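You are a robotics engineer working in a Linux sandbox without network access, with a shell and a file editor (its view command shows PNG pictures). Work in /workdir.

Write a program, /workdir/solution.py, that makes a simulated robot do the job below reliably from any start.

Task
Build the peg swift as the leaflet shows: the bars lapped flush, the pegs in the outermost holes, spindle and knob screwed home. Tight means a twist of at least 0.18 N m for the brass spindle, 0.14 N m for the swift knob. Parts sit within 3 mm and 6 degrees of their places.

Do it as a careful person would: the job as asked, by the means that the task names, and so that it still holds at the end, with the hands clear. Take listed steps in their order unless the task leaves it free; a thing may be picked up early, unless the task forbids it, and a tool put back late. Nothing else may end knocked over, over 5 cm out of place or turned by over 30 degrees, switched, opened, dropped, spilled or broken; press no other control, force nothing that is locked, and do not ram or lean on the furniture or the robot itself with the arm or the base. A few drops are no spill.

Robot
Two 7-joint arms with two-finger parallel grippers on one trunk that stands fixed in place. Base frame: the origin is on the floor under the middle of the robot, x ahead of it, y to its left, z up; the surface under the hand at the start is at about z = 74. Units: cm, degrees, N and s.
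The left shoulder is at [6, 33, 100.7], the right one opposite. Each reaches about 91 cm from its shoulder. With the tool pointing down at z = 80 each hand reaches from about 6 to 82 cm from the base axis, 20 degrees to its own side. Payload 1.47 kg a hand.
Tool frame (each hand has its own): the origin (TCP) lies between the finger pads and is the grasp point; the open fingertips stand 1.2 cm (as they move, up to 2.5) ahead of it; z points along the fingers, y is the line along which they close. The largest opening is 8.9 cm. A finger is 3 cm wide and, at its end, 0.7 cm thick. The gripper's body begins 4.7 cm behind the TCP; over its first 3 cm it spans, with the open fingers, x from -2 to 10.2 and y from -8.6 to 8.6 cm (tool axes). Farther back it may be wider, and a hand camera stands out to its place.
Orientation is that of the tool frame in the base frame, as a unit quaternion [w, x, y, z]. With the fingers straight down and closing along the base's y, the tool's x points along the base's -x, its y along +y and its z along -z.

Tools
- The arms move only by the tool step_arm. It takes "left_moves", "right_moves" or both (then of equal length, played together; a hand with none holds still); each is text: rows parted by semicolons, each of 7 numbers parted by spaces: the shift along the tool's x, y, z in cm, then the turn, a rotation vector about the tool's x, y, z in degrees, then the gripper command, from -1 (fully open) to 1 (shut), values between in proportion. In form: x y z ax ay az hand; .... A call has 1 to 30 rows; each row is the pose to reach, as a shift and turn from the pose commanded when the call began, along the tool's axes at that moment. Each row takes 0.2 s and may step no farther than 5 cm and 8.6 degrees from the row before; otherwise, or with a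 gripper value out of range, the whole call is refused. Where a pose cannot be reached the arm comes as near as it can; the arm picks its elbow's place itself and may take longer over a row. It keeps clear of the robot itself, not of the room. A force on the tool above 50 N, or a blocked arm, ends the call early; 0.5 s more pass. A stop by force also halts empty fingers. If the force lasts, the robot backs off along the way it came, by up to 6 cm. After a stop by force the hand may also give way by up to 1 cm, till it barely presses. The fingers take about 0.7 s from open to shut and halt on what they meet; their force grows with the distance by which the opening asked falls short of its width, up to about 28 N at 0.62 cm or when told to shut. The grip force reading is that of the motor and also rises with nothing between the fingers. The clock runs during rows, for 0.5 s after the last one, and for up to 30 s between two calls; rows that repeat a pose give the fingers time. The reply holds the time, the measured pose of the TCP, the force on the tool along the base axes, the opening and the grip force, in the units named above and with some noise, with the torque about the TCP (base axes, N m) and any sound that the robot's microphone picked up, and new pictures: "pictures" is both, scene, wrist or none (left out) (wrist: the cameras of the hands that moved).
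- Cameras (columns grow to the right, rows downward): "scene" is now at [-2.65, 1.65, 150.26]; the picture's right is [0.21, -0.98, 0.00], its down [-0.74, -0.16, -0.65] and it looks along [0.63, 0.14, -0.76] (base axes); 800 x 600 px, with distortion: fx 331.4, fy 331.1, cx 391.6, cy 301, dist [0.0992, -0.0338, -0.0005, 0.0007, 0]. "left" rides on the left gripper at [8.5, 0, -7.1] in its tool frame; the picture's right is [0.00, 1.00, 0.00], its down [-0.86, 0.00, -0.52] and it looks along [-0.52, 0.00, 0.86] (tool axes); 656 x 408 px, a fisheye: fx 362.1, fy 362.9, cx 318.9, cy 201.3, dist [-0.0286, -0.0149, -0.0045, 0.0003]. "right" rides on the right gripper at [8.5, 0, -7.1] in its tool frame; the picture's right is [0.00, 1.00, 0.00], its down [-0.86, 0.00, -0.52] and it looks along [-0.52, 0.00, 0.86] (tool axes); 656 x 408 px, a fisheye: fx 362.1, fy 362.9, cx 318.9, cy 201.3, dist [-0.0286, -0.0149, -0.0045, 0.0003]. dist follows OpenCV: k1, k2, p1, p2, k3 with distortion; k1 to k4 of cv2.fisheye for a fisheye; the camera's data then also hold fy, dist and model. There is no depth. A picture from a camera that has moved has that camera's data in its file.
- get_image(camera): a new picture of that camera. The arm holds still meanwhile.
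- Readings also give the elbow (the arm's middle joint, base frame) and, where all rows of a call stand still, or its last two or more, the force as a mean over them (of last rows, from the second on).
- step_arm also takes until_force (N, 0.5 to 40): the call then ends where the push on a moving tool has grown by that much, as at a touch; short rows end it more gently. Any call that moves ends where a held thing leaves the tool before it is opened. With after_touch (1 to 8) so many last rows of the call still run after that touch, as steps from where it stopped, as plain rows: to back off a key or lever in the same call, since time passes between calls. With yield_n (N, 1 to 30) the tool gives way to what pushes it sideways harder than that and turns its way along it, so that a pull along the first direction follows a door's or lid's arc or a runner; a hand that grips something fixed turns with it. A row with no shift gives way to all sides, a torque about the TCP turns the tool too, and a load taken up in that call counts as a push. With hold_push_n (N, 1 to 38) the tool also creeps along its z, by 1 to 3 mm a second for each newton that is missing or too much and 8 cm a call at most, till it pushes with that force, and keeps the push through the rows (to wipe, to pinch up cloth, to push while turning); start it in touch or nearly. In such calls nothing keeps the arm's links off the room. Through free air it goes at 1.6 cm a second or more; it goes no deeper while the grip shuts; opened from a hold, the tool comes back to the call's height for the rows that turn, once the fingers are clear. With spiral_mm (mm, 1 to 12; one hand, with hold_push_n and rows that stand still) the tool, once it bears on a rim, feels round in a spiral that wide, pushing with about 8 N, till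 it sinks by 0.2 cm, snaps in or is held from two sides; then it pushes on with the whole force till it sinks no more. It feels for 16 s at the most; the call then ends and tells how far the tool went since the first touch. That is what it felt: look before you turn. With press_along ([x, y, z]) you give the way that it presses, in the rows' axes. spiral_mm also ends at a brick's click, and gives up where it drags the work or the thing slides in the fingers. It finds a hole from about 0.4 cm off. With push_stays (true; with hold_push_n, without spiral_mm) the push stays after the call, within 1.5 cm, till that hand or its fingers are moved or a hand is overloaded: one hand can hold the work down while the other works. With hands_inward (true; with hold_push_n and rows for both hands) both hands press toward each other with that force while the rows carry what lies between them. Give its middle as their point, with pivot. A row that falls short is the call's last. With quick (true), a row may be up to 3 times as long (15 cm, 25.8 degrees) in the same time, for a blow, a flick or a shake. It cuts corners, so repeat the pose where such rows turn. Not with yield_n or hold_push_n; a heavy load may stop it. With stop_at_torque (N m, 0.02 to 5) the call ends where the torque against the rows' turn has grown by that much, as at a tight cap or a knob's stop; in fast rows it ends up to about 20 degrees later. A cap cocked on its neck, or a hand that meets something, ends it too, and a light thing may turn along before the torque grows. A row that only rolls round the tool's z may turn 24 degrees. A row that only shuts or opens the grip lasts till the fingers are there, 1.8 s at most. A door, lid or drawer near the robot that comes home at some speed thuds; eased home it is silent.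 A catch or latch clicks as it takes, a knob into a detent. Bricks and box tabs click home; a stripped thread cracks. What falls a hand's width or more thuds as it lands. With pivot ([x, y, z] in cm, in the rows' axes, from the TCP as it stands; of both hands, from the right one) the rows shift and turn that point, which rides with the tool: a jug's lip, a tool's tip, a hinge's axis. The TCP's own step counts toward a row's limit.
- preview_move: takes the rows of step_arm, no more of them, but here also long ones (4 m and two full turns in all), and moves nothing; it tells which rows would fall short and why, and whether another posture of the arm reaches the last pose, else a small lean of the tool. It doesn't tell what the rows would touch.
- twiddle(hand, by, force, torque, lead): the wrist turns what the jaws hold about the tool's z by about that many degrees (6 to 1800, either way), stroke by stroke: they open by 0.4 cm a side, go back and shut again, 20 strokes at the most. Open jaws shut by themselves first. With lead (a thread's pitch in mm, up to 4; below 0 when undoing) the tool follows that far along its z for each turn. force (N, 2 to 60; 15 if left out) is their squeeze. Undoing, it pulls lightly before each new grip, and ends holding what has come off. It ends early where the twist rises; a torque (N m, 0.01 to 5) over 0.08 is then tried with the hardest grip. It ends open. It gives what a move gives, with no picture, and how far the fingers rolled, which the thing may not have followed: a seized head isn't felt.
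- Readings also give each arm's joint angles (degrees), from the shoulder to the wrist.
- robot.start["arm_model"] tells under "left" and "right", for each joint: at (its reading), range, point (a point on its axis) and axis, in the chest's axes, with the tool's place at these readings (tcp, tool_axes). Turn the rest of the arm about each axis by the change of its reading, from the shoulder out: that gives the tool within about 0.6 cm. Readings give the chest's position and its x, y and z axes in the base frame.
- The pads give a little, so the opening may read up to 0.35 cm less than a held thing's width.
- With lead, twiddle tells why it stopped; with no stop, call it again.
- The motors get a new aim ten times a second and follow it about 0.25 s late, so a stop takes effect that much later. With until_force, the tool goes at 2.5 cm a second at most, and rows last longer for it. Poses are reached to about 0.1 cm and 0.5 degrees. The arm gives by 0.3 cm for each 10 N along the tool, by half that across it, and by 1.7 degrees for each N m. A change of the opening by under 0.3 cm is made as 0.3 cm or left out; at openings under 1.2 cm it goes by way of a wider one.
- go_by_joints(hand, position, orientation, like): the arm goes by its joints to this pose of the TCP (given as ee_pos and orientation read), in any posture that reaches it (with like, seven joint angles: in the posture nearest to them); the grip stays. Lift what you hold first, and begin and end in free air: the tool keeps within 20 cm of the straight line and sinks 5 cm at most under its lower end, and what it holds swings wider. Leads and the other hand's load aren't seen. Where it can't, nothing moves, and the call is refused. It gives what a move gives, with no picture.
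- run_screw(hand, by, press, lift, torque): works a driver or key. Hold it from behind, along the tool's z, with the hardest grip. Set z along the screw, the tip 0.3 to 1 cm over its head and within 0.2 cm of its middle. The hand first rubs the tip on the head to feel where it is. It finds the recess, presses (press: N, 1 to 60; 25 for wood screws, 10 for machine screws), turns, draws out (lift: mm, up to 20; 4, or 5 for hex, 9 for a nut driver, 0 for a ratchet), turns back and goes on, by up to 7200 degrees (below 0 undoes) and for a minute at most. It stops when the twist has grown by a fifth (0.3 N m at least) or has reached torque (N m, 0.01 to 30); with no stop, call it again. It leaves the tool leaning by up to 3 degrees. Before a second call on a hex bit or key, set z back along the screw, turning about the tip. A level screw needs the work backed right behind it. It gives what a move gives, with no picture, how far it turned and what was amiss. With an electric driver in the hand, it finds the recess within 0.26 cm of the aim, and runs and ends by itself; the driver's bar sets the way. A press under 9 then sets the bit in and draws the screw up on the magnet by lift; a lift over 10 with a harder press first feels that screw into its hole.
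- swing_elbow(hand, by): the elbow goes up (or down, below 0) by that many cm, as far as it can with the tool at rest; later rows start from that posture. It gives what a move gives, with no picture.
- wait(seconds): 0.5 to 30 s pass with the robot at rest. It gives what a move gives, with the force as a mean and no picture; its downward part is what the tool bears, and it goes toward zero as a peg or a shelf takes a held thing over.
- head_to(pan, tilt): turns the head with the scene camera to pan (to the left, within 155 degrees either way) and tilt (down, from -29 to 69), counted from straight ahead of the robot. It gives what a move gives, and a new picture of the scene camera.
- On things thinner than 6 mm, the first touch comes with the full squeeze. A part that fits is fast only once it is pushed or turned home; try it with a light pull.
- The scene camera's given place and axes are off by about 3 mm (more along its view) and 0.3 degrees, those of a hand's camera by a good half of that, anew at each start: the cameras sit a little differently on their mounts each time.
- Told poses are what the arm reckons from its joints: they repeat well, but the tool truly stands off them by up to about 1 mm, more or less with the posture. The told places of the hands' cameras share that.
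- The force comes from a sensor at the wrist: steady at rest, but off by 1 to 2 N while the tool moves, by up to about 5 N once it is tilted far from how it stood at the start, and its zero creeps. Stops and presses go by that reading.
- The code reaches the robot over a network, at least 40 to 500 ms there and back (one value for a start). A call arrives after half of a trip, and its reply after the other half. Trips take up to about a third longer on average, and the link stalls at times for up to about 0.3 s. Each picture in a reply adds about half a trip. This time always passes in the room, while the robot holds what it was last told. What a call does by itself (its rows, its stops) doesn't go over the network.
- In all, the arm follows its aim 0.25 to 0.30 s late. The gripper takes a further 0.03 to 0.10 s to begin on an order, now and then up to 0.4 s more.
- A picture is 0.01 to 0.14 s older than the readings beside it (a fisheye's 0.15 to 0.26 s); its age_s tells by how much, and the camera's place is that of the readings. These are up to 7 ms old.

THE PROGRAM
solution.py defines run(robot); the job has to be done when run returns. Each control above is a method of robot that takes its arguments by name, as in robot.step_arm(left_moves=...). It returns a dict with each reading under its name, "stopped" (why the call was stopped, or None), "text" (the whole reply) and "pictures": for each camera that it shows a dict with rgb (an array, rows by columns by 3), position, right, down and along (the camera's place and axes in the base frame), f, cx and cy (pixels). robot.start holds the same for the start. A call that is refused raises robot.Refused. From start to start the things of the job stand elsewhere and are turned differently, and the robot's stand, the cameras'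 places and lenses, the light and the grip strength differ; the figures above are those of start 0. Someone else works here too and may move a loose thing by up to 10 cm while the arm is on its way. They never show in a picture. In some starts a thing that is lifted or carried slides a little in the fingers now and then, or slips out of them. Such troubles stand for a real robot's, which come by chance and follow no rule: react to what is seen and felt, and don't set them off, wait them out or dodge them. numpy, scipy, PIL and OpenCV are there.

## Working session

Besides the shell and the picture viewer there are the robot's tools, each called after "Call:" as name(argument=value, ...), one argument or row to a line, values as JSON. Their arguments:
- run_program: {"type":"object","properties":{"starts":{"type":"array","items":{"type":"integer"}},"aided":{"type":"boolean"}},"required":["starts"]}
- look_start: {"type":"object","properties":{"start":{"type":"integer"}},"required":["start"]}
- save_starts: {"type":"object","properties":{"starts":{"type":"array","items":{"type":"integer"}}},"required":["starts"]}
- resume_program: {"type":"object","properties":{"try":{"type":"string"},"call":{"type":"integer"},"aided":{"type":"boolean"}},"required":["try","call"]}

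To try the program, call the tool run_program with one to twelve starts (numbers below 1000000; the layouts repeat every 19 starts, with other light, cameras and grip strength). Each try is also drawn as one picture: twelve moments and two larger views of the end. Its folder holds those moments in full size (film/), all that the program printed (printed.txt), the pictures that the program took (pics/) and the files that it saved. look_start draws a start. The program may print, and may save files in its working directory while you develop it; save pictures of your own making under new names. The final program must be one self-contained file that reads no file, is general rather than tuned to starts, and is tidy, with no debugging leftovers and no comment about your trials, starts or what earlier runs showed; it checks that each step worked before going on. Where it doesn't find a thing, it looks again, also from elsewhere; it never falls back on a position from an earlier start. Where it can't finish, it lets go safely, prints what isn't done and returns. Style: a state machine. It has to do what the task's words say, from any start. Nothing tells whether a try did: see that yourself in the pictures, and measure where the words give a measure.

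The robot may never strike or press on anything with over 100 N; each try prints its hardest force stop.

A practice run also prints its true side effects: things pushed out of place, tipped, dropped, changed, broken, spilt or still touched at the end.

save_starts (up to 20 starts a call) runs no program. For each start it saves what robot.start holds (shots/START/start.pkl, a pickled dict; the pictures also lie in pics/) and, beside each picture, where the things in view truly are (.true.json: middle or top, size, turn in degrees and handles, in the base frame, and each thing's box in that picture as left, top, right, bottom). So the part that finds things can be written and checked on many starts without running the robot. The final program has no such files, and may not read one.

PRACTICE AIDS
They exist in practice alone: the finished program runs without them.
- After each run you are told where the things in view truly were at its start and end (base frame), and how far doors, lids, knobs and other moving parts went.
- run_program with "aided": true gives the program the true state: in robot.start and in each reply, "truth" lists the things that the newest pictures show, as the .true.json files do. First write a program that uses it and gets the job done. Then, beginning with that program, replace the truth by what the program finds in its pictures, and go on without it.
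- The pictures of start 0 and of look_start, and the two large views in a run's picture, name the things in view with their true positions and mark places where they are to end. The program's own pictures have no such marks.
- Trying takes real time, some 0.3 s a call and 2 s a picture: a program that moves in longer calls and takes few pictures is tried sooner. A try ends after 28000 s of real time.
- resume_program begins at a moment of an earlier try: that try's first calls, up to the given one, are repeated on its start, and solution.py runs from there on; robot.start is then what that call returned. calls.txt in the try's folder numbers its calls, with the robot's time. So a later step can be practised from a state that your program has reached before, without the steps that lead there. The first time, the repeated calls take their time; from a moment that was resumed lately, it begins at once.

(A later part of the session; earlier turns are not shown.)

```bash
cd /workdir && cat dev/src/50_plan.py dev/src/70_machine.py
```

```text
# ---------------------------------------------------------------- planning

PEGGING_BEARING = -110.0
FINGER_GAPS = (1.0, 0.55)


@dataclasses.dataclass
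class Transfer:
    """A way to take a thing and carry it to where the hand looks at its goal; a sequel takes it on from there."""

    hand: Hand
    grasp: Grasp
    opening: float
    goal: Pose = None
    route: list = None
    sequel: "Transfer" = None


class Planner:
    """Chooses the site, places to put things aside, grasps and routes."""

    def __init__(self, bench, hands):
        self.bench, self.hands = bench, hands

    @property
    def free_air(self):
        """The height above which the hands may swing about."""
        return self.bench.table_z + 25.0

    def is_clear(self, poses, opening, obstacles, margin, load=None):
        """Whether the hand, and a load given by its shape and its pose in the hand, keep a margin from obstacles."""
        fingers = finger_boxes(opening)
        tips, body = (np.concatenate([corners(box) for box in boxes]) for boxes in (fingers[:2], BODY_BOXES))
        for tool in poses:
            near = tool.to_local(obstacles[np.linalg.norm(obstacles - tool.at, axis=1) < 34])
            if (box_distance(near, fingers) < margin or box_distance(near, BODY_BOXES) < margin + 0.4
                    or tool.to_parent(body)[:, 2].min() < self.bench.table_z + 0.8
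                    or tool.to_parent(tips)[:, 2].min() < self.bench.table_z + 0.05
                    or load and box_distance(load[1].to_local(near), load[0].box[None]) < margin):
                return False
        return True

    # -- the site

    def room(self, thing, points, site):
        """How far points of a loose thing lie from the space that the swift needs before that thing is built in."""
        bench = self.bench
        x, y, z = np.moveaxis(site.to_local(points), -1, 0)
        from_feet = -crossed(LOWER_FOOT.length, LOWER_FOOT.width)(x, y)
        from_rotor = np.hypot(x, y) - ROTOR_RADIUS
        if thing in (bench.upper_arm, bench.knob) or (thing.astray and thing in bench.pegs):
            return from_rotor.min(-1) - 1.5
        return np.where(z > 5, from_rotor - 0.5, from_feet - 1.5).min(-1)

    def in_the_way(self, site, slack):
        return [thing for thing in self.bench.parts[1:]
                if thing.pose and not thing.built and self.room(thing, thing.points, site) < slack]

    def out_of_reach(self):
        """The loose parts that no hand can take in a way that serves to build them in."""
        return [thing for thing in self.bench.parts if thing.pose and not thing.built
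                and not any(self.takes(thing, np.zeros((0, 3)), False, self.hands))]

    def can_take(self, thing, *ignored):
        """Whether a hand can grip a thing and lift it out."""
        obstacles = self.bench.obstacles(thing, *ignored)
        return any(self.way_up(transfer.hand, thing.pose @ transfer.grasp.tool, 11.0, (thing.shape, transfer.grasp.held), obstacles)
                   for transfer, _ in itertools.islice(self.takes(thing, obstacles, True, self.hands), 8))

    def crowding(self, thing):
        """The loose parts that keep the hands from a thing."""
        if self.can_take(thing):
            return []
        return [part for part in self.bench.parts
                if part.pose and not part.built and part is not thing and self.can_take(thing, part)]

    def stretch(self, place):
        return max(flat_distance(place, hand.chain.shoulder) for hand in self.hands)

    def room_on_table(self, site):
        ends = np.concatenate([site.turned(quarter).to_parent(corners(LOWER_FOOT.box)) for quarter in (0, 90)])
        return self.bench.depth_on_table(ends).min()

    def leeway(self, site):
        """How much room is to spare between the swift and the table's edge or the things that have to stay."""
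        staying = [thing for thing in self.bench.known(*self.bench.parts) if not (thing.built or thing.astray)]
        return min([self.room_on_table(site) - 1.5] + [self.room(thing, thing.points, site) - 1 for thing in staying])

    def choose_site(self):
        """The pose for the lower foot, in reach of both hands, for which the fewest parts have to give way."""
        options = []
        for place in lattice(np.arange(46, 72, 1.5), np.arange(-16, 26, 1.5), (self.bench.table_z,)):
            stretch = self.stretch(place)
            for yaw in range(0, 90, 15) if stretch < 68 else ():
                site = Pose.level(place, yaw)
                spare = self.leeway(site)
                if spare > 0:
                    cost = len(self.in_the_way(site, 1.0)) + 0.06 * max(stretch - 61, 0) + 0.1 * max(3 - spare, 0)
                    options.append((cost, site))
        if not options:
            raise Setback("there is no room for the swift")
        return min(options, key=lambda option: option[0])[1]

    def site_serves(self):
        return self.stretch(self.bench.site.at) < 69 and self.leeway(self.bench.site) > -1

    def goals(self, thing):
        """The poses, alike by symmetry, in which a thing may come to rest on the swift."""
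        bench = self.bench
        place, yaws = at_height(bench.site.at, bench.table_z + thing.rest), np.arange(0, 360, 20)
        if thing in bench.pegs:
            end = min(bench.free_holes(), key=lambda hole: abs(wrap(hole - PEGGING_BEARING)))
            place = bench.hole(end)
        elif thing in bench.feet:
            yaws = bench.site.yaw + 90 * bench.feet.index(thing) + np.array([0, 180])
        elif thing in bench.arms:
            lower = bench.lower_arm.pose.yaw if bench.lower_arm.built else self.first_rotor_yaw()
            yaws = lower + 90 * bench.arms.index(thing) + np.array([0, 180])
        return [Pose.level(place, yaw) for yaw in yaws]

    def nearest_goal(self, thing, yaw):
        return min(self.goals(thing), key=lambda goal: abs(wrap(goal.yaw - yaw)))

    def is_in_place(self, thing):
        """Whether a part that is not counted as built in sits on the swift all the same."""
        pose = thing.pose
        return (self.bench.lower_foot.built and flat_distance(pose.at, self.bench.site.at) < 0.6 and pose.axes[2, 2] > 0.99
                and thing.seat - 0.4 < pose.at[2] - self.bench.table_z < thing.rest + 0.35)

    def first_rotor_yaw(self):
        """The lower arm's yaw from which three quarter turns for the pegs leave least to turn at the end."""
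        return min((PEGGING_BEARING, PEGGING_BEARING + 90), key=lambda yaw: self.left_to_turn(yaw - 270))

    def left_to_turn(self, yaw):
        """The clockwise turn that brings the lower arm from a yaw to where the leaflet shows it."""
        return (yaw - self.bench.site.yaw - 45 + 2.5) % 180 - 2.5

    def suits(self, thing, hand, tool):
        """Whether a hand can do the rest of a step from this pose on the swift."""
        if thing is self.bench.knob:
            joints = hand.chain.posture(tool)
            return tool.axes[2, 2] < -0.99 and joints is not None and hand.chain.roll_sign * joints[6] < 0
        if thing in self.bench.pegs:
            inward = -tool.axes[:, 2] @ heading(PEGGING_BEARING)
            return inward > 0.3 or (inward > -0.05 and abs(wrap(tool.yaw - PEGGING_BEARING)) < 75)
        return True

    # -- grasps and routes

    def way_down(self, hand, pose):
        """The joints in free air over a pose and the poses down to it, or None."""
        top = hand.chain.raised(pose, self.free_air)
        joints = hand.chain.posture(top)
        return None if joints is None else (joints, between(top, pose))

    @staticmethod
    def hover(hand, tool):
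        """Where the hand looks at a thing before it takes it."""
        return hand.chain.raised(tool, tool.at[2] + 8.0)

    def takes(self, thing, obstacles, any_way, hands):
        """The ways to take a thing, the best first, each with the arm's joints at the grasp."""
        grasps, options = thing.shape.grasps(thing.pose, any_way), []
        for hand, grasp in itertools.product(hands, grasps):
            tool = thing.pose @ grasp.tool
            spare = hand.chain.spare_reach(tool.shifted(2.5 * UP))
            if spare > 1.0:
                facing = abs(wrap(tool.yaw - bearing(hand.chain.shoulder - tool.at)))
                options += [(grasp.cost + 1.5 * narrow + facing / 120 + 0.2 * max(5 - spare, 0)
                             + flat_distance(tool.at, hand.chain.shoulder) / 30, Transfer(hand, grasp, thing.shape.width + 2 * gap))
                            for narrow, gap in enumerate(FINGER_GAPS)]
        for _, transfer in sorted(options, key=lambda option: option[0]):
            hand, tool = transfer.hand, thing.pose @ transfer.grasp.tool
            hover, above = self.hover(hand, tool), tool.shifted(2.5 * UP)
            last = between(hover, above) + between(above, tool)
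            if self.is_clear(last[::-1], transfer.opening, obstacles, 0.4):
                way = self.way_down(hand, hover)
                if way and self.is_clear(way[1], transfer.opening, obstacles, 1.0):
                    joints = hand.chain.follow(way[1] + last, way[0])
                    if joints is not None:
                        yield transfer, joints

    def way_up(self, hand, start, lift, load, obstacles):
        """The poses that lift a load, also off the swift's pin, or None if something is in the way."""
        lifted = start.shifted(2.5 * UP)
        poses = [lifted] + between(lifted, hand.chain.raised(start, start.at[2] + lift))
        overhead = obstacles[flat_distance(obstacles, self.bench.site.at) > 0.8]
        return poses if self.is_clear(poses, load[0].width, overhead, 0.1, load) else None

    def route(self, hand, joints, start, stops, load, obstacles):
        """The poses that carry a load from the start to the first of the stops; the arm must reach the others too."""
        onward = [pose for pair in itertools.pairwise(stops) for pose in between(*pair)]
        for winding in (0, 1, -1):
            for lift in (6.0, 11.0, 16.0) if abs(wrap(stops[0].yaw - start.yaw) + 360 * winding) < 300 else ():
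                rising = self.way_up(hand, start, max(lift, stops[0].at[2] - start.at[2]), load, obstacles)
                if rising is None:
                    break
                last = hand.chain.raised(stops[0], rising[-1].at[2])
                poses = between(rising[-1], last, winding=winding) + between(last, stops[0])
                clear = self.is_clear(rising[-1:] + poses, load[0].width, obstacles, 1.0, load)
                if (clear or lift == 6.0) and hand.chain.follow(rising + poses + onward, joints) is None:
                    break
                if clear:
                    return rising + poses
        return None

    @staticmethod
    def viewpoint(hand, thing, place):
        """Where the hand looks at its load and the swift, given its pose with the load in place."""
        ahead, aside, up = thing.shape.view
        left = heading(place.yaw + 90)
        return place.shifted(ahead * heading(place.yaw) + math.copysign(aside, left @ (hand.chain.shoulder - place.at)) * left
                             + (thing.entry - thing.rest + up) * UP)

    def complete(self, thing, transfer, joints, goals, obstacles, aside):
        """The transfer with a goal and a route, or None. aside: the goals are places on the bare table."""
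        hand, held = transfer.hand, transfer.grasp.held
        start = thing.pose @ transfer.grasp.tool
        places = [(goal @ held.inverse(), goal) for goal in goals]
        tried = 0
        for place, goal in sorted(places, key=lambda entry: abs(wrap(entry[0].yaw - bearing(hand.chain.shoulder - entry[0].at)))
                                  + 0.3 * abs(wrap(entry[0].yaw - start.yaw))):
            over = place.shifted((1.5 if aside else thing.entry - thing.rest) * UP)
            stops = [place.shifted(4 * UP) if aside else self.viewpoint(hand, thing, place), over, place]
            if (min(map(hand.chain.spare_reach, stops)) > 1.0 and (aside or self.suits(thing, hand, place))
                    and self.is_clear(stops[1:], thing.shape.width + 2 * FINGER_GAPS[1], obstacles, 0.1)):
                route = self.route(hand, joints, start, stops, (thing.shape, held), obstacles)
                if route:
                    return dataclasses.replace(transfer, goal=goal, route=route)
                tried += 1
                if tried == 10:
                    break
        return None

    def to_swift(self, thing, ignored=()):
        """A transfer that builds a thing in, or None. Pegs are for the right hand, on its own side of the swift."""
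        obstacles, goals, hands = self.bench.obstacles(thing, *ignored), self.goals(thing), self.hands
        if thing in self.bench.pegs:
            hands = self.hands[1:] if thing.pose.at[1] < self.bench.site.at[1] - 6 else []
        for transfer, joints in itertools.islice(self.takes(thing, obstacles, False, hands), 10):
            transfer = self.complete(thing, transfer, joints, goals, obstacles, aside=False)
            if transfer:
                return transfer
        return None

    # -- making room

    def free_places(self, thing, rest, hands):
        """Resting poses clear of the swift and of all else, the handiest first and then ever more unlike ones."""
        bench, shape, options = self.bench, thing.shape, []
        others = spatial.KDTree(bench.obstacles(thing)[:, :2])
        places = lattice(np.arange(42, 82, 2.0), np.arange(-58, 66, 2.0), (bench.table_z,))
        stretch = np.min([flat_distance(places, hand.chain.shoulder) for hand in hands], 0)
        roaming = 2.0 if abs(rest.axes[2, 2]) > 0.9 else 6.0
        for turned in (0,) if shape.is_round(rest) else range(-165, 181, 15):
            pose = rest.turned(thing.pose.yaw + turned, ORIGIN.at)
            points = places[:, None] + pose.to_parent(shape.skin[::len(shape.skin) // 200 * 10 + 3])
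            gaps = others.query(points[..., :2], distance_upper_bound=8)[0].min(1).clip(max=7)
            free = (gaps > 3.5) & (bench.depth_on_table(points).min(1) > roaming) & (self.room(thing, points, bench.site) > 2.5)
            costs = flat_distance(places, thing.pose.at) + abs(turned) / 8 + 3 * (stretch - 60).clip(0) - 2 * gaps
            options += [(cost, pose.shifted(place)) for cost, place in zip(costs[free], places[free])]
        offered = []
        for _, pose in sorted(options, key=lambda option: option[0]):
            if all(flat_distance(pose.at, other.at) + abs(wrap(pose.yaw - other.yaw)) / 4 > 7 + len(offered) / 3
                   for other in offered):
                offered.append(pose)
                yield pose

    def is_handy(self, thing, pose):
        """Whether a thing could be built in from a pose once the site is cleared or, if it is upset, be righted."""
        bench = self.bench
        ignored = self.in_the_way(bench.site, 1.0) + [bar for bar in bench.feet[:1] if not bar.built]
        with bench.supposing():
            thing.pose = pose
            if thing.shape.is_upset(pose):
                return any(joints[5] > 35 for _, joints in self.takes(thing, bench.obstacles(thing), False, self.hands))
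            return self.to_swift(thing, ignored=ignored) is not None

    def aside(self, thing):
        """A transfer that gets a thing to a free place that is handy, or None."""
        takes = list(itertools.islice(self.takes(thing, self.bench.obstacles(thing), True, self.hands), 8))
        if isinstance(thing.shape, Bar) and thing.pose.axes[2, 2] < -0.6:
            return next(filter(None, (self.handover(thing, *take, yaw) for take in takes for yaw in range(45, 360, 90))), None)
        return self.to_free_place(thing, takes)

    def to_free_place(self, thing, takes):
        obstacles = self.bench.obstacles(thing)
        for rest in thing.shape.rests if takes else ():
            for pose in itertools.islice(self.free_places(thing, rest, {transfer.hand for transfer, _ in takes}), 40):
                handy = all(self.is_handy(thing, pose.turned(turned).shifted(0.7 * AHEAD)) for turned in (-5, 5))
                for transfer, joints in takes if handy else ():
                    goals = thing.shape.releases(pose, transfer.grasp.held)
                    transfer = self.complete(thing, transfer, joints, goals, obstacles, aside=True)
                    if transfer:
                        return transfer
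        return None

    def handover(self, bar, transfer, joints, yaw):
        """The transfer of a bar on its back to free air, where the other hand takes it by its faces, or None."""
        shape, held = bar.shape, transfer.grasp.held
        taker, = (hand for hand in self.hands if hand is not transfer.hand)
        lean = turn(AHEAD, math.copysign(45, taker.chain.shoulder[1] * heading(yaw)[0]))
        meeting = Pose(at_height((48, 0), self.free_air), turn(UP, yaw) @ lean) @ shape.on_back
        tool = (meeting @ held.inverse()).turned(180, meeting.to_parent(shape.box.mean(0))) @ Pose(-1.1 * UP)
        transfer = self.complete(bar, transfer, joints, [meeting], self.bench.obstacles(bar), aside=True)
        posture = taker.chain.posture(tool)
        if transfer is None or posture is None or held.at[0] < 4:
            return None
        with self.bench.supposing():
            bar.pose = meeting
            sequel = self.to_free_place(bar, [(Transfer(taker, Grasp.of(meeting, tool, 0), transfer.opening), posture)])
        return sequel and dataclasses.replace(transfer, sequel=sequel)

    def drag(self, shift, degrees, bar):
        """A transfer that shifts and turns a topmost bar of the swift, or None."""
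        bench = self.bench
        shares = spaced(0, 1, 1 / max(np.linalg.norm(shift) / 0.6, abs(degrees) / 3))[1:]
        for transfer, joints in itertools.islice(self.takes(bar, bench.obstacles(bar), True, self.hands), 10):
            tool = bar.pose @ transfer.grasp.tool
            route = [tool.turned(share * degrees, bench.site.at).shifted(share * shift) for share in shares]
            if (abs(tool.axes[2, 1]) < 0.05 and self.is_clear(route, transfer.opening, bench.obstacles(*bench.swift), 0.3)
                    and transfer.hand.chain.follow(route, joints) is not None):
                return dataclasses.replace(transfer, route=route)
        return None

    def slides_clear(self, shift, degrees, *pushed):
        """Whether the swift can be dragged without coming closer to loose things than it should, or than it is."""
        bench = self.bench
        others, gaps = spatial.KDTree(bench.obstacles(*bench.swift, *pushed)), []
        for share in np.linspace(0, 1, 14) ** 1.5:
            with bench.supposing():
                bench.move_top_bars(share * shift, share * degrees)
                gaps.append(others.query(np.concatenate([part.points for part in bench.swift]), distance_upper_bound=3)[0].min())
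            if gaps[-1] < min(gaps[0], 1.2) - 0.15:
                return False
        return gaps[-1] > 2

    def frees(self, thing, shift, degrees):
        with self.bench.supposing():
            self.bench.move_top_bars(shift, degrees)
            return self.can_take(thing)

    def drags(self):
        """Shifts and turns that leave the swift on the table: the least first, but first all to sites that serve."""
        bench, options = self.bench, []
        for shift, degrees in itertools.product(lattice(*[np.arange(-15, 16, 2.5)] * 2, (0,)), (0, -20, 20, -40, 40)):
            with bench.supposing():
                bench.move_top_bars(shift, degrees)
                if self.room_on_table(bench.site) > 0:
                    options.append((np.linalg.norm(shift) + abs(degrees) / 10 + 30 * (not self.site_serves()), shift, degrees))
        return [motion for _, *motion in sorted(options, key=lambda option: option[0])]

    def best_drag(self, thing):
        """The shift and turn of the swift that lets a hand at a thing or brings it to a better site, or None.

        Where the swift has no room to give way, it first pushes the thing toward where there is more.
        """
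        hemmed_in = not self.can_take(thing)
        if not (self.can_take(thing, *self.bench.swift) if hemmed_in else not self.site_serves()):
            return None
        drags = self.drags()
        useful = itertools.takewhile(lambda drag: hemmed_in or drag[0].any() or drag[1], drags)
        for shift, degrees in itertools.islice((drag for drag in useful if self.slides_clear(*drag)), 60):
            if (all(self.frees(thing, shift + 0.7 * heading(way), degrees) for way in (0, 120, 240))
                    and self.drag(shift, degrees, self.bench.top_bars[-1])):
                return shift, degrees
        toward = 12 * heading(bearing(thing.pose.at - self.bench.site.at))
        pushes = sorted(drags, key=lambda drag: flat_distance(drag[0], toward))[:40] if hemmed_in else ()
        return next((drag for drag in pushes if self.slides_clear(*drag, thing) and self.drag(*drag, self.bench.top_bars[-1])), None)


# ---------------------------------------------------------------- the state machine

class State(enum.Enum):
    """The states in their order, each with what it gets done."""

    CALIBRATE = "finding the table and setting up the cameras"
    LOWER_FOOT = "laying down the lower foot"
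    UPPER_FOOT = "lapping the upper foot over it"
    SPINDLE = "standing the spindle in the feet"
    TIGHTEN_SPINDLE = "screwing the spindle home"
    WASHER = "putting on the washer"
    LOWER_ARM = "putting on the lower arm"
    UPPER_ARM = "lapping the upper arm over it"
    KNOB = "starting the knob on its thread"
    TIGHTEN_KNOB = "screwing the knob home"
    PEGS = "setting the pegs in the outermost holes"
    ALIGN = "turning the arms as the leaflet shows them"
    DONE = "done"
    GIVE_UP = "giving up"


class Machine:
    """Each state has an action, which returns True once the state's work is done and checked."""

    MOST_SETBACKS = 6
    MOST_ROUNDS = 24

    def __init__(self, robot):
        self.builder = Builder(robot)
        self.bench, self.planner = bench, _ = self.builder.bench, self.builder.planner
        self.rounds, self.setbacks = collections.Counter(), collections.Counter()
        self.parts = {
            State.LOWER_FOOT: bench.lower_foot,
            State.UPPER_FOOT: bench.upper_foot,
            State.SPINDLE: bench.spindle,
            State.WASHER: bench.washer,
            State.LOWER_ARM: bench.lower_arm,
            State.UPPER_ARM: bench.upper_arm,
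            State.KNOB: bench.knob,
        }
        self.actions = {
            State.CALIBRATE: self.calibrate,
            **{state: functools.partial(self.build_in, part) for state, part in self.parts.items()},
            State.TIGHTEN_SPINDLE: functools.partial(self.tighten, bench.spindle, Thread(0.18, 5.6, 8)),
            State.TIGHTEN_KNOB: functools.partial(self.tighten, bench.knob, Thread(0.14, 11.3, 5)),
            State.PEGS: self.set_peg,
            State.ALIGN: self.align,
        }

    def run(self, state=State.CALIBRATE):
        while state not in (State.DONE, State.GIVE_UP):
            state = self.advance(state)
        self.clear_hands()

    def advance(self, state):
        """Surveys the table, runs a state's action once and returns the state that follows."""
        order = list(State)
        number = order.index(state)
        self.rounds[state] += 1
        try:
            self.builder.survey()
            if self.actions[state]():
                print(f"Done: {state.value}.")
                return order[number + 1]
        except Setback as setback:
            print(f"While {state.value}: {setback}.")
            self.setbacks[state] += 1
            self.clear_hands()
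        if self.setbacks[state] >= self.MOST_SETBACKS or self.rounds[state] >= self.MOST_ROUNDS:
            print("Not done: " + "; ".join(step.value for step in order[number:order.index(State.DONE)]) + ".")
            return State.GIVE_UP
        return next((earlier for earlier in order[:number] if earlier in self.parts and not self.parts[earlier].built), state)

    def clear_hands(self):
        try:
            self.builder.recover()
        except Setback as setback:
            print(f"While clearing the hands: {setback}.")

    def calibrate(self):
        self.builder.touch_table()
        self.builder.survey()
        for hand in self.builder.hands:
            self.builder.calibrate_camera(hand)
        return True

    def made_way(self, thing):
        """Moves a part that is astray, in the way or out of easy reach, or else the swift. Returns whether it did."""
        builder, bench, planner = self.builder, self.bench, self.planner
        if not bench.swift:
            bench.planned_site = planner.choose_site()
        elif thing is bench.upper_foot and not planner.site_serves():
            bench.lower_foot.built = False
            raise Setback("the lower foot has been moved off its site")
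        strays = [part for part in bench.known(thing) if part.astray]
        intruders = [part for part in planner.in_the_way(bench.site, 0.0 if bench.swift else 1.0) if part is not thing]
        if (any(map(builder.put_aside, strays + intruders + planner.out_of_reach() + planner.crowding(thing)))
                or any(map(builder.drag_swift, intruders + [thing]))):
            return True
        if intruders:
            raise Setback(f"the {intruders[0].name} is in the way")
        return False

    def miss(self, name):
        """Turns the arms, which may hide a lost part, before the next survey."""
        if self.bench.upper_arm.built:
            self.builder.look_at_rotor()
            self.builder.spin(40, PEGGING_BEARING + 180)
            self.builder.release_rotor()
        raise Setback(f"{name} is nowhere to be seen")

    def build_in(self, thing):
        builder = self.builder
        if thing.pose is None:
            self.miss(f"the {thing.name}")
        if self.planner.is_in_place(thing):
            builder.count_in(thing)
            return True
        if self.made_way(thing) or (self.planner.to_swift(thing) is None and builder.put_aside(thing)):
            return False
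        transfer = builder.take(thing, self.planner.to_swift)
        builder.lower_in(transfer.goal)
        if thing is self.bench.knob:
            builder.start_thread()
        builder.let_go()
        self.inspect(transfer.hand, thing)
        return True

    def inspect(self, hand, thing):
        self.builder.count_in(thing)
        if not self.builder.looks_seated(hand, thing):
            thing.built, thing.astray = False, True
            raise Setback(f"the {thing.name} does not sit in its place")

    def tighten(self, thing, thread):
        self.builder.screw_home(thing, thread)
        return True

    def set_peg(self):
        """The left hand turns a free hole to the right hand and holds the arm against its push."""
        builder, bench, planner = self.builder, self.bench, self.planner
        if not bench.free_holes():
            return True
        pegs = sorted((peg for peg in bench.pegs if peg.pose and not peg.built),
                      key=lambda peg: (not peg.astray, flat_distance(peg.pose.at, bench.site.at)))
        if not pegs:
            self.miss("a peg")
        builder.look_at_rotor()
        degrees = min((hole - PEGGING_BEARING + 30) % 360 - 30 for hole in bench.free_holes())
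        with bench.supposing():
            bench.turn_rotor(-degrees)
            hindered = pegs[0].astray and planner.to_swift(pegs[0]) is None
        if (hindered and builder.put_aside(pegs[0])) or builder.drag_swift(pegs[0]):
            return False
        if degrees > 110:
            builder.spin(90, PEGGING_BEARING + 180)
            builder.release_rotor()
            return False
        builder.spin(degrees, PEGGING_BEARING + 180)
        peg = next(filter(planner.to_swift, pegs), None)
        if peg is None:
            raise Setback("there is no way to take a peg")
        transfer = builder.take(peg, planner.to_swift)
        builder.plug_in(transfer.goal)
        builder.let_go()
        builder.release_rotor()
        self.inspect(transfer.hand, peg)
        return not bench.free_holes()

    def align(self):
        builder, bench = self.builder, self.bench
        builder.sight.locate_feet(builder.look_at_rotor())
        degrees = self.planner.left_to_turn(bench.lower_arm.pose.yaw)
        if degrees < 2.5:
            return True
        degrees = min(degrees, 90)
        builder.spin(degrees, PEGGING_BEARING + 225 - degrees / 2)
        builder.release_rotor()
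        return False


def run(robot):
    Machine(robot).run()
```

```bash
cd /workdir && cat dev/src/40_hand.py && sed -n 1,330p dev/src/60_skills.py
```

```text
# ---------------------------------------------------------------- moving a hand

class Setback(Exception):
    """A step did not go as planned; the state machine looks again and retries."""


class Rig:
    """The robot with its latest readings."""

    def __init__(self, robot):
        self.robot = robot
        self.readings = dict(robot.start)

    def call(self, control, **arguments):
        try:
            reply = getattr(self.robot, control)(**arguments)
        except self.robot.Refused as refusal:
            raise Setback(f"the robot refused {control}: {refusal}") from refusal
        self.readings.update(reply)
        return reply


class Hand:
    """One arm with its gripper and its camera."""

    PARKED = np.array([-47.0, -35.0, 0.0, 143.0, 0.0, 72.0, -98.0])
    WIDEST = 8.9

    def __init__(self, rig, name):
        self.rig, self.name = rig, name
        start = rig.robot.start
        self.chain = Chain(start["arm_model"][name], Pose(np.array(start["chest position"]), np.array(start["chest axes"]).T))
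        self.mount = None
        self.asked_opening = self.WIDEST

    def reading(self, what):
        return np.array(self.rig.readings[f"{self.name}_{what}"], float)

    @property
    def pose(self):
        return Pose(self.reading("ee_pos"), Rotation.from_quat(np.roll(self.reading("orientation"), -1)).as_matrix())

    @property
    def joints(self):
        return self.reading("joint angles")

    @property
    def opening(self):
        return float(self.reading("grip_width"))

    def steady(self, what):
        """The upward part of a force or a torque, as a mean over some readings at rest."""
        return np.mean([self.rig.call("wait", seconds=0.5)[f"{self.name}_{what}"][2] for _ in range(3)])

    def rows(self, poses, start):
        grip = 1 - 2 * self.asked_opening / self.WIDEST
        rows = [(*start.to_local(pose.at), *rotvec(start.axes.T @ pose.axes), grip) for pose in poses]
        return {f"{self.name}_moves": ";".join(" ".join(f"{value:.4f}" for value in row) for row in rows)}

    def play(self, poses, **options):
        """Runs through poses, one a row. Returns why the robot stopped early, or None."""
        for first in range(0, len(poses), 30):
            start = poses[first - 1] if first else self.pose
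            stopped = self.rig.call("step_arm", **self.rows(poses[first:first + 30], start), **options)["stopped"]
            if stopped:
                return stopped
        return None

    def follow(self, poses, **options):
        stopped = self.play(between(self.pose, poses[0]) + poses[1:], **options)
        if stopped or np.linalg.norm(self.pose.at - poses[-1].at) > 1.5:
            raise Setback(f"the {self.name} hand did not get through: {stopped or 'out of reach'}")

    def move(self, pose, step=3.0, **options):
        self.follow(between(self.pose, pose, step), **options)

    def servo(self, pose, point=np.zeros(3), tolerance=0.05):
        """Moves to a pose and corrects till a point of the tool frame stands where it should."""
        self.follow(between(self.pose, pose, 2.0, 5.0) + [pose])
        for _ in range(4):
            miss = pose.to_parent(point) - self.pose.to_parent(point)
            if np.linalg.norm(miss) < tolerance:
                break
            self.play([self.pose.shifted(0.7 * miss)] * 2)

    def feel(self, shift, step=0.1, force=3.0):
        """Moves by a shift till the tool meets something. A stop counts only if a second try gets no farther."""
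        goal, zero = self.pose.shifted(shift), self.reading("contact_force")
        for attempt in range(5):
            before = self.pose.at
            stopped = self.play(between(self.pose, goal, step), until_force=force)
            if not stopped or (attempt and np.linalg.norm(self.pose.at - before) < 0.15):
                break
        return bool(stopped) or (zero - self.reading("contact_force")) @ unit(shift) > force

    def wiggle(self, radius):
        """Rubs round in a spiral under a light downward push, so that a load which rests on a rim slips in."""
        start, radii = self.pose, radius * np.r_[np.linspace(0.3, 1, 14), np.ones(11), 0.6, 0.3, 0, 0]
        self.play([start.shifted(size * heading(30 * row)) for row, size in enumerate(radii)],
                  hold_push_n=3, press_along=(-UP @ start.axes).tolist())

    def open_to(self, opening):
        self.asked_opening = opening
        self.play([self.pose])

    def release(self, opening):
        self.open_to(opening)
        self.move(self.pose @ Pose(-4 * UP), step=1.0)

    def holds(self, shape):
        return self.asked_opening == 0 and -0.45 - shape.waist < self.opening - shape.width < 0.45

    def roll(self, degrees, step, still=0, **options):
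        """Turns about the tool's axis; above zero drives a screw in."""
        start, count = self.pose, math.ceil(abs(degrees) / step)
        poses = [start @ Pose.level(np.zeros(3), degrees * (row + 1) / count) for row in range(count)]
        return self.play(poses + poses[-1:] * still, **options)

    def room_to_roll(self, sense):
        return self.chain.limits[6, 1] - 20 - sense * self.chain.roll_sign * self.joints[6]

    def swing_to(self, joints):
        """Goes by the joints, through free air."""
        if np.abs(joints - self.joints).max() > 4:
            pose = self.chain.forward(joints)[0]
            stopped = self.rig.call("go_by_joints", hand=self.name, position=pose.at.tolist(), like=joints.tolist(),
                                    orientation=np.roll(Rotation.from_matrix(pose.axes).as_quat(), 1).tolist())["stopped"]
            if stopped:
                raise Setback(f"the {self.name} hand did not get through: {stopped}")

    def rise(self, z):
        if self.pose.at[2] < z - 1:
            self.play(between(self.pose, self.pose.shifted(2.5 * UP)))
            self.move(self.chain.raised(self.pose, z))

    def look(self):
        """A picture from the hand at rest, with its own fingers masked out."""
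        reply = self.rig.call("step_arm", **self.rows([self.pose], self.pose), pictures="wrist")
        picture = Picture(reply["pictures"][self.name])
        if self.mount is not None:
            picture.remount(self.mount)
        return picture.without([self.pose.to_parent(corners(box)) for box in finger_boxes(self.opening)])


# ---------------------------------------------------------------- seeing

def level_fit(pictures, outline, pose, spread=(1.0, 1.0, 0.01, 3.0), reaches=(8, 4, 2, 2)):
    """Fits a shift and a turn about the vertical. Returns the pose and the share of the outline that shows."""
    def posed(values):
        return pose.shifted(values[:3]).turned(values[3])

    values, share = fit(pictures, outline, posed, spread, reaches)
    return posed(values), share


def free_fit(pictures, outline, frame, pose, spread):
    """Fits shifts along a frame's axes and turns about them. Returns the pose in that frame and the share."""
    def posed(values):
        return Pose(values[:3], from_rotvec(values[3:])) @ pose

    for _ in range(3):
        values, share = fit(pictures, outline, lambda values: frame @ posed(values), spread)
        pose = posed(values)
        if np.abs(values / spread).max() < 3.5:
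            break
    return pose, share


def find_near(picture, outline, pose, turns, distance=2.1):
    """Like level_fit, for a pose that is known only to within a distance and some turns."""
    steps = spaced(-distance, distance, 0.3)
    return level_fit([picture], outline, search([picture], outline, map(pose.turned, turns), lattice(steps, steps, (0,)), 0.25))


def stacked(parts):
    """The outline of some bars with a last part on top of their middle, in the frame of the lowest."""
    def outline(eye):
        return np.concatenate([placed(part.shape.outline if part is parts[-1] else part.shape.sides,
                                      parts[0].pose.inverse() @ part.pose, eye) for part in parts])
    return outline


class Sight:
    """Keeps the bench up to date from the cameras' pictures."""

    LEAST_SHARE = 0.35

    def __init__(self, rig, bench, hands):
        self.rig, self.bench, self.hands = rig, bench, hands
        self.scene_offset = np.zeros(3)

    def scene(self, pan, tilt):
        picture = Picture(self.rig.call("head_to", pan=pan, tilt=tilt)["pictures"]["scene"])
        picture.camera = picture.told.shifted(self.scene_offset)
        return picture.without([hand.pose.to_parent(corners(box + [[-1.5], [1.5]]))
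                                for hand in self.hands for box in (*BODY_BOXES, *finger_boxes(hand.opening))])

    def mount(self, pictures, bar):
        """How a hand camera truly sits, from pictures of a bar with the hand turned all round."""
        pose, _ = find_near(pictures[0], bar.shape.outline, bar.pose, bar.shape.turns)

        def posed(values):
            for picture in pictures:
                picture.remount(values[3:])
            return pose.shifted(values[0] * AHEAD + values[1] * LEFT).turned(values[2])

        values, share = fit(pictures, bar.shape.outline, posed, (1, 1, 3) + (0.2,) * 6, (16, 8, 4, 2, 2))
        if share < 0.6:
            raise Setback("the pictures of a hand camera do not agree")
        found = posed(values)
        self.scene_offset += found.at - bar.pose.at
        self.bench.shift_all(found.at - bar.pose.at)
        return values[3:]

    def uncovered(self, picture, things, level):
        """The picture without the other parts, as far as they stand above a level."""
        others = [part.points for part in self.bench.known(*things, self.bench.rack, self.bench.leaflet)]
        return picture.without([points[points[:, 2] > level] for points in others])

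    def locate(self, picture, thing, grip):
        """Finds a loose thing near the place where it was last seen, and with it the bars beside the grip."""
        pose, share = find_near(picture, thing.shape.outline, thing.pose, thing.shape.turns)
        if share < self.LEAST_SHARE:
            raise Setback(f"the {thing.name} is not where it was")
        thing.pose = pose
        for bar in self.bench.known(thing):
            if isinstance(bar.shape, Bar) and not bar.built and flat_distance(bar.points, grip).min() < 7:
                pose, share = find_near(picture, bar.shape.outline, bar.pose, bar.shape.turns, 1.2)
                bar.pose = pose if share > 0.6 else bar.pose

    @staticmethod
    def has_shifted(picture, bar):
        """Whether a bar's holes are missing from where they should show."""
        rims = placed(bar.shape.holes, bar.pose, picture.camera.at)[:, 0]
        in_view = picture.shows(picture.project(rims)).sum() > 30
        return in_view and level_fit([picture], bar.shape.holes, bar.pose, (0.2, 0.2, 0.05, 0.3))[1] < 0.25

    def find_stray(self, pictures, thing, guess):
        """The pose of a thing that lies in any way near a guess, on the table or on other things, or None."""
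        shape, steps, found = thing.shape, spaced(-9, 9, 0.45), [(None, 0.5)]
        twins = [other.points for other in self.bench.known(thing) if other.shape.tint == shape.tint]
        pictures = [picture.without(twins) for picture in pictures]
        for lies in shape.lies(guess.yaw):
            poses = [lie.shifted(at_height(guess.at, self.bench.table_z + level)) for lie in lies for level in spaced(0, 9, 1.2)]
            start = search(pictures, shape.outline, poses, lattice(steps, steps, (0,)), 0.3, 60)
            views = [self.uncovered(picture, [thing], start.to_parent(shape.skin)[:, 2].max() + 1) for picture in pictures]
            correction, share = free_fit(views, shape.outline, start, ORIGIN, (0.5, 0.5, 0.5, 5, 5, 5))
            if self.bench.bears(thing, start @ correction):
                found.append((start @ correction, share))
        return max(found, key=lambda entry: min(entry[1], shape.sure_share))[0]

    def locate_stack(self, picture, parts):
        """Where the lowest of some stacked parts of the swift now is."""
        old, outline = parts[0].pose, stacked(parts)
        picture = self.uncovered(picture, parts, parts[-1].points[:, 2].max() + 0.3)
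        pose, share = max(level_fit([picture], outline, old), find_near(picture, outline, old, range(-44, 45, 2)),
                          key=lambda found: found[1])
        if share < self.LEAST_SHARE:
            raise Setback("the swift is not where it was")
        return pose

    def locate_swift(self, picture):
        """Finds the swift by its topmost bars, and by the washer while that lies bare."""
        bench = self.bench
        if bench.swift:
            parts = bench.top_bars + [bench.washer] * (bench.swift[-1] is bench.washer)
            old, pose = parts[0].pose, self.locate_stack(picture, parts)
            bench.move_top_bars(pose.at - old.at, wrap(pose.yaw - old.yaw))

    def locate_feet(self, picture):
        """Finds how the feet are turned under the arms."""
        degrees = wrap(self.locate_stack(picture, self.bench.feet).yaw - self.bench.site.yaw)
        self.bench.move_swift(np.zeros(3), degrees)
        self.bench.turn_rotor(-degrees)

    def is_seated(self, picture, thing):
        """Whether a part of the swift shows at the height at which it is thought to be."""
        try:
            self.locate_swift(picture)
        except Setback:
            return False
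        picture = self.uncovered(picture, [thing], thing.points[:, 2].max() + 0.3)
        start = search([picture], thing.shape.outline, [thing.pose], lattice((0,), (0,), spaced(-0.4, 2.4, 0.1)), 0.15)
        pose, share = level_fit([picture], thing.shape.outline, start, (0.04, 0.04, 0.5, 1.0), (4, 2, 2))
        return share > self.LEAST_SHARE and -0.7 < pose.at[2] - thing.pose.at[2] < 0.35

    @staticmethod
    def in_hand(picture, tool, shape, held):
        """A load's pose in the hand, allowing for a slide between the pads."""
        def refit(start, handicap):
            pose, share = free_fit([picture], shape.outline, tool, start, (0.15, 0.15, 0.06, 0.3, 0.7, 1.0))
            return pose, share - handicap

        found = [(held, Sight.LEAST_SHARE), refit(held, 0.0)]
        if found[-1][1] < 0.8:
            slides = lattice((-0.5, 0, 0.5), (0,), (0, 0.4, 0.8, 1.4))
            found += [refit(held.rotated(turn(LEFT, pitch), 1.5 * UP).shifted(slide),
                            0.08 * (1 + np.linalg.norm(slide) + abs(pitch) / 7))
                      for slide in slides for pitch in (-7, 0, 7)]
        return max(found, key=lambda entry: entry[1])[0]


# ---------------------------------------------------------------- handling the parts

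@dataclasses.dataclass
class Load:
    """A thing in a hand, with its pose there and the way it came."""

    hand: Hand
    thing: Thing
    held: Pose
    route: list

    @property
    def pose(self):
        return self.hand.pose @ self.held


class Thread(typing.NamedTuple):
    """How a part is screwed home: the twist that is tight, the TCP's height over the table and the downward push."""

    twist: float
    grip_height: float
    push: float


class Builder:
    """The skills that the steps are made of."""

    def __init__(self, robot):
        self.rig = Rig(robot)
        self.left, self.right = self.hands = [Hand(self.rig, name) for name in ("left", "right")]
        self.bench = Bench(table_z=74.0)
        self.sight = Sight(self.rig, self.bench, self.hands)
        self.planner = Planner(self.bench, self.hands)
        self.load = None

    # -- moving the empty hands

    def park(self, *hands):
        for hand in hands:
            hand.rise(self.planner.free_air)
            hand.swing_to(hand.PARKED)

    def approach(self, hand, pose):
        """Brings an empty hand to a pose, by way of free air unless it is nearly there."""
        way = self.planner.way_down(hand, pose)
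        if way is None:
            raise Setback(f"the {hand.name} hand can't reach {pose.at.round()}")
        joints, poses = way
        if np.linalg.norm(hand.pose.at - pose.at) < 4 and abs(hand.joints[6] - joints[6]) < 40:
            hand.move(pose)
        else:
            hand.rise(self.planner.free_air)
            hand.swing_to(joints)
            hand.follow(poses)

    def nearest_hand(self, place):
        return min(self.hands, key=lambda hand: flat_distance(hand.chain.shoulder, place))

    def upright(self, hand, place, height, turned=0.0):
        """The hand pointing down at a height over the table, its wrist turned so far from the middle of its range."""
        return Pose(at_height(place, self.bench.table_z + height), tool_axes(bearing(hand.chain.shoulder - place) + turned))

    # -- looking round

    def survey(self):
        """Finds all things with the scene camera; the hand cameras look for what it misses."""
        bench = self.bench
        self.park(*self.hands)
        self.examine(bench.things)
        lost = bench.missing()
        bench.survey(self.sight.scene(8, 48))
        self.examine(lost)
        hints = [thing.last_pose.at for thing in bench.missing() if thing.last_pose]
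        for place in [*hints, *lattice((52, 76), (-40, -12, 16, 44), (0,))]:
            lost = bench.missing()
            if lost:
                picture, = self.look_round(self.nearest_hand(place), place, 25.0, (0,))
                bench.find_missing(TopView(picture, bench.table_z + 1.0))
                self.examine(lost)

    def look_round(self, hand, place, height, turns):
        """Pictures of a place with the wrist at several turns."""
        views = [hand.chain.raised(self.upright(hand, place, height, turned), 0) for turned in turns]
        hand.open_to(hand.WIDEST)
        self.approach(hand, views[0])
        pictures = []
        for view in views:
            hand.move(view)
            pictures.append(hand.look())
        self.park(hand)
        return pictures

    def examine(self, things):
        """Looks at the strays among some things from two sides, to find just how they lie."""
        for thing in things:
            if thing.astray and thing.pose:
                pictures = self.look_round(self.nearest_hand(thing.pose.at), thing.pose.at, 21.0, (-65, 65))
                thing.last_pose, thing.pose = thing.pose, self.sight.find_stray(pictures, thing, thing.pose)
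                if thing.pose:
                    self.bench.settle(thing)

    def touch_table(self):
        """Measures the table's height with a light touch on a bare spot."""
        bench = self.bench
        spots = lattice(np.arange(46, 66, 2.0), np.arange(-40, 41, 2.0), (0,))
        gaps = spatial.KDTree(bench.obstacles()[:, :2]).query(spots[:, :2])[0]
        spot = spots[np.argmax(np.minimum(gaps, 2 * bench.depth_on_table(spots)).clip(max=14) - np.abs(spots[:, 1]) / 20)]
        hand = self.nearest_hand(spot)
        hand.open_to(3.0)
        self.approach(hand, self.upright(hand, spot, 6.0))
        if not hand.feel(-7 * UP, 0.2):
            raise Setback("the table is not where it should be")
        bench.table_z = hand.pose.at[2] - fingertip(3.0)

    def calibrate_camera(self, hand):
        ends = [(arm, arm.pose.to_parent(end * 14 * AHEAD)) for arm in self.bench.arms if arm.pose for end in (1, -1)]
        if not ends:
            raise Setback("the swift's arms are nowhere to be seen")
        arm, place = min(ends, key=lambda end: flat_distance(end[1], hand.chain.shoulder))
        hand.mount = self.sight.mount(self.look_round(hand, place, 14.0, (-135, -45, 45, 135)), arm)

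    # -- taking, carrying and setting down

    def grip(self, thing, plan):
        """Grips a thing as plan(thing) says, planning anew after a close look. Returns the transfer."""
        hand = None
        for close_look in (True, False):
            transfer = plan(thing)
            if transfer is None:
                raise Setback(f"there is no way to take the {thing.name}")
            if hand not in (None, transfer.hand):
                self.park(hand)
            hand, tool = transfer.hand, thing.pose @ transfer.grasp.tool
            hand.open_to(transfer.opening)
            self.approach(hand, self.planner.hover(hand, tool))
            if close_look and thing.built:
                self.sight.locate_swift(hand.look())
            elif close_look:
                self.sight.locate(hand.look(), thing, tool.at)
        hand.servo(tool.shifted(2.5 * UP))
        if hand.feel(-2.5 * UP, 0.3, force=4.0):
            raise Setback(f"the fingers met something at the {thing.name}")
        hand.servo(tool, tolerance=0.08)
        hand.open_to(0)
        if not hand.holds(thing.shape):
            raise Setback(f"the fingers missed the {thing.name}")
        return transfer

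    def take(self, thing, plan):
        """Grips a loose thing and carries it to where the hand looks at its goal. Returns the transfer."""
        transfer = self.grip(thing, plan)
        hand, tool = transfer.hand, thing.pose @ transfer.grasp.tool
        if isinstance(thing.shape, Bar) and not thing.astray and self.sight.has_shifted(hand.look(), thing):
            raise Setback(f"the {thing.name} has shifted between the fingers")
        held = transfer.grasp.held.shifted(hand.pose.to_local(tool.at) * (1, 0, 1))
        self.load = Load(hand, thing, held, [hand.pose] + transfer.route)
        self.carry()
        return transfer

    def carry(self):
        hand, route = self.load.hand, self.load.route
        try:
            hand.move(hand.pose.shifted(2.5 * UP), step=0.6)
            hand.follow(route[2:])
        finally:
            self.check_grip()

    def check_grip(self):
        if not self.load.hand.holds(self.load.thing.shape):
            raise Setback(f"the {self.load.thing.name} has slipped out")
```

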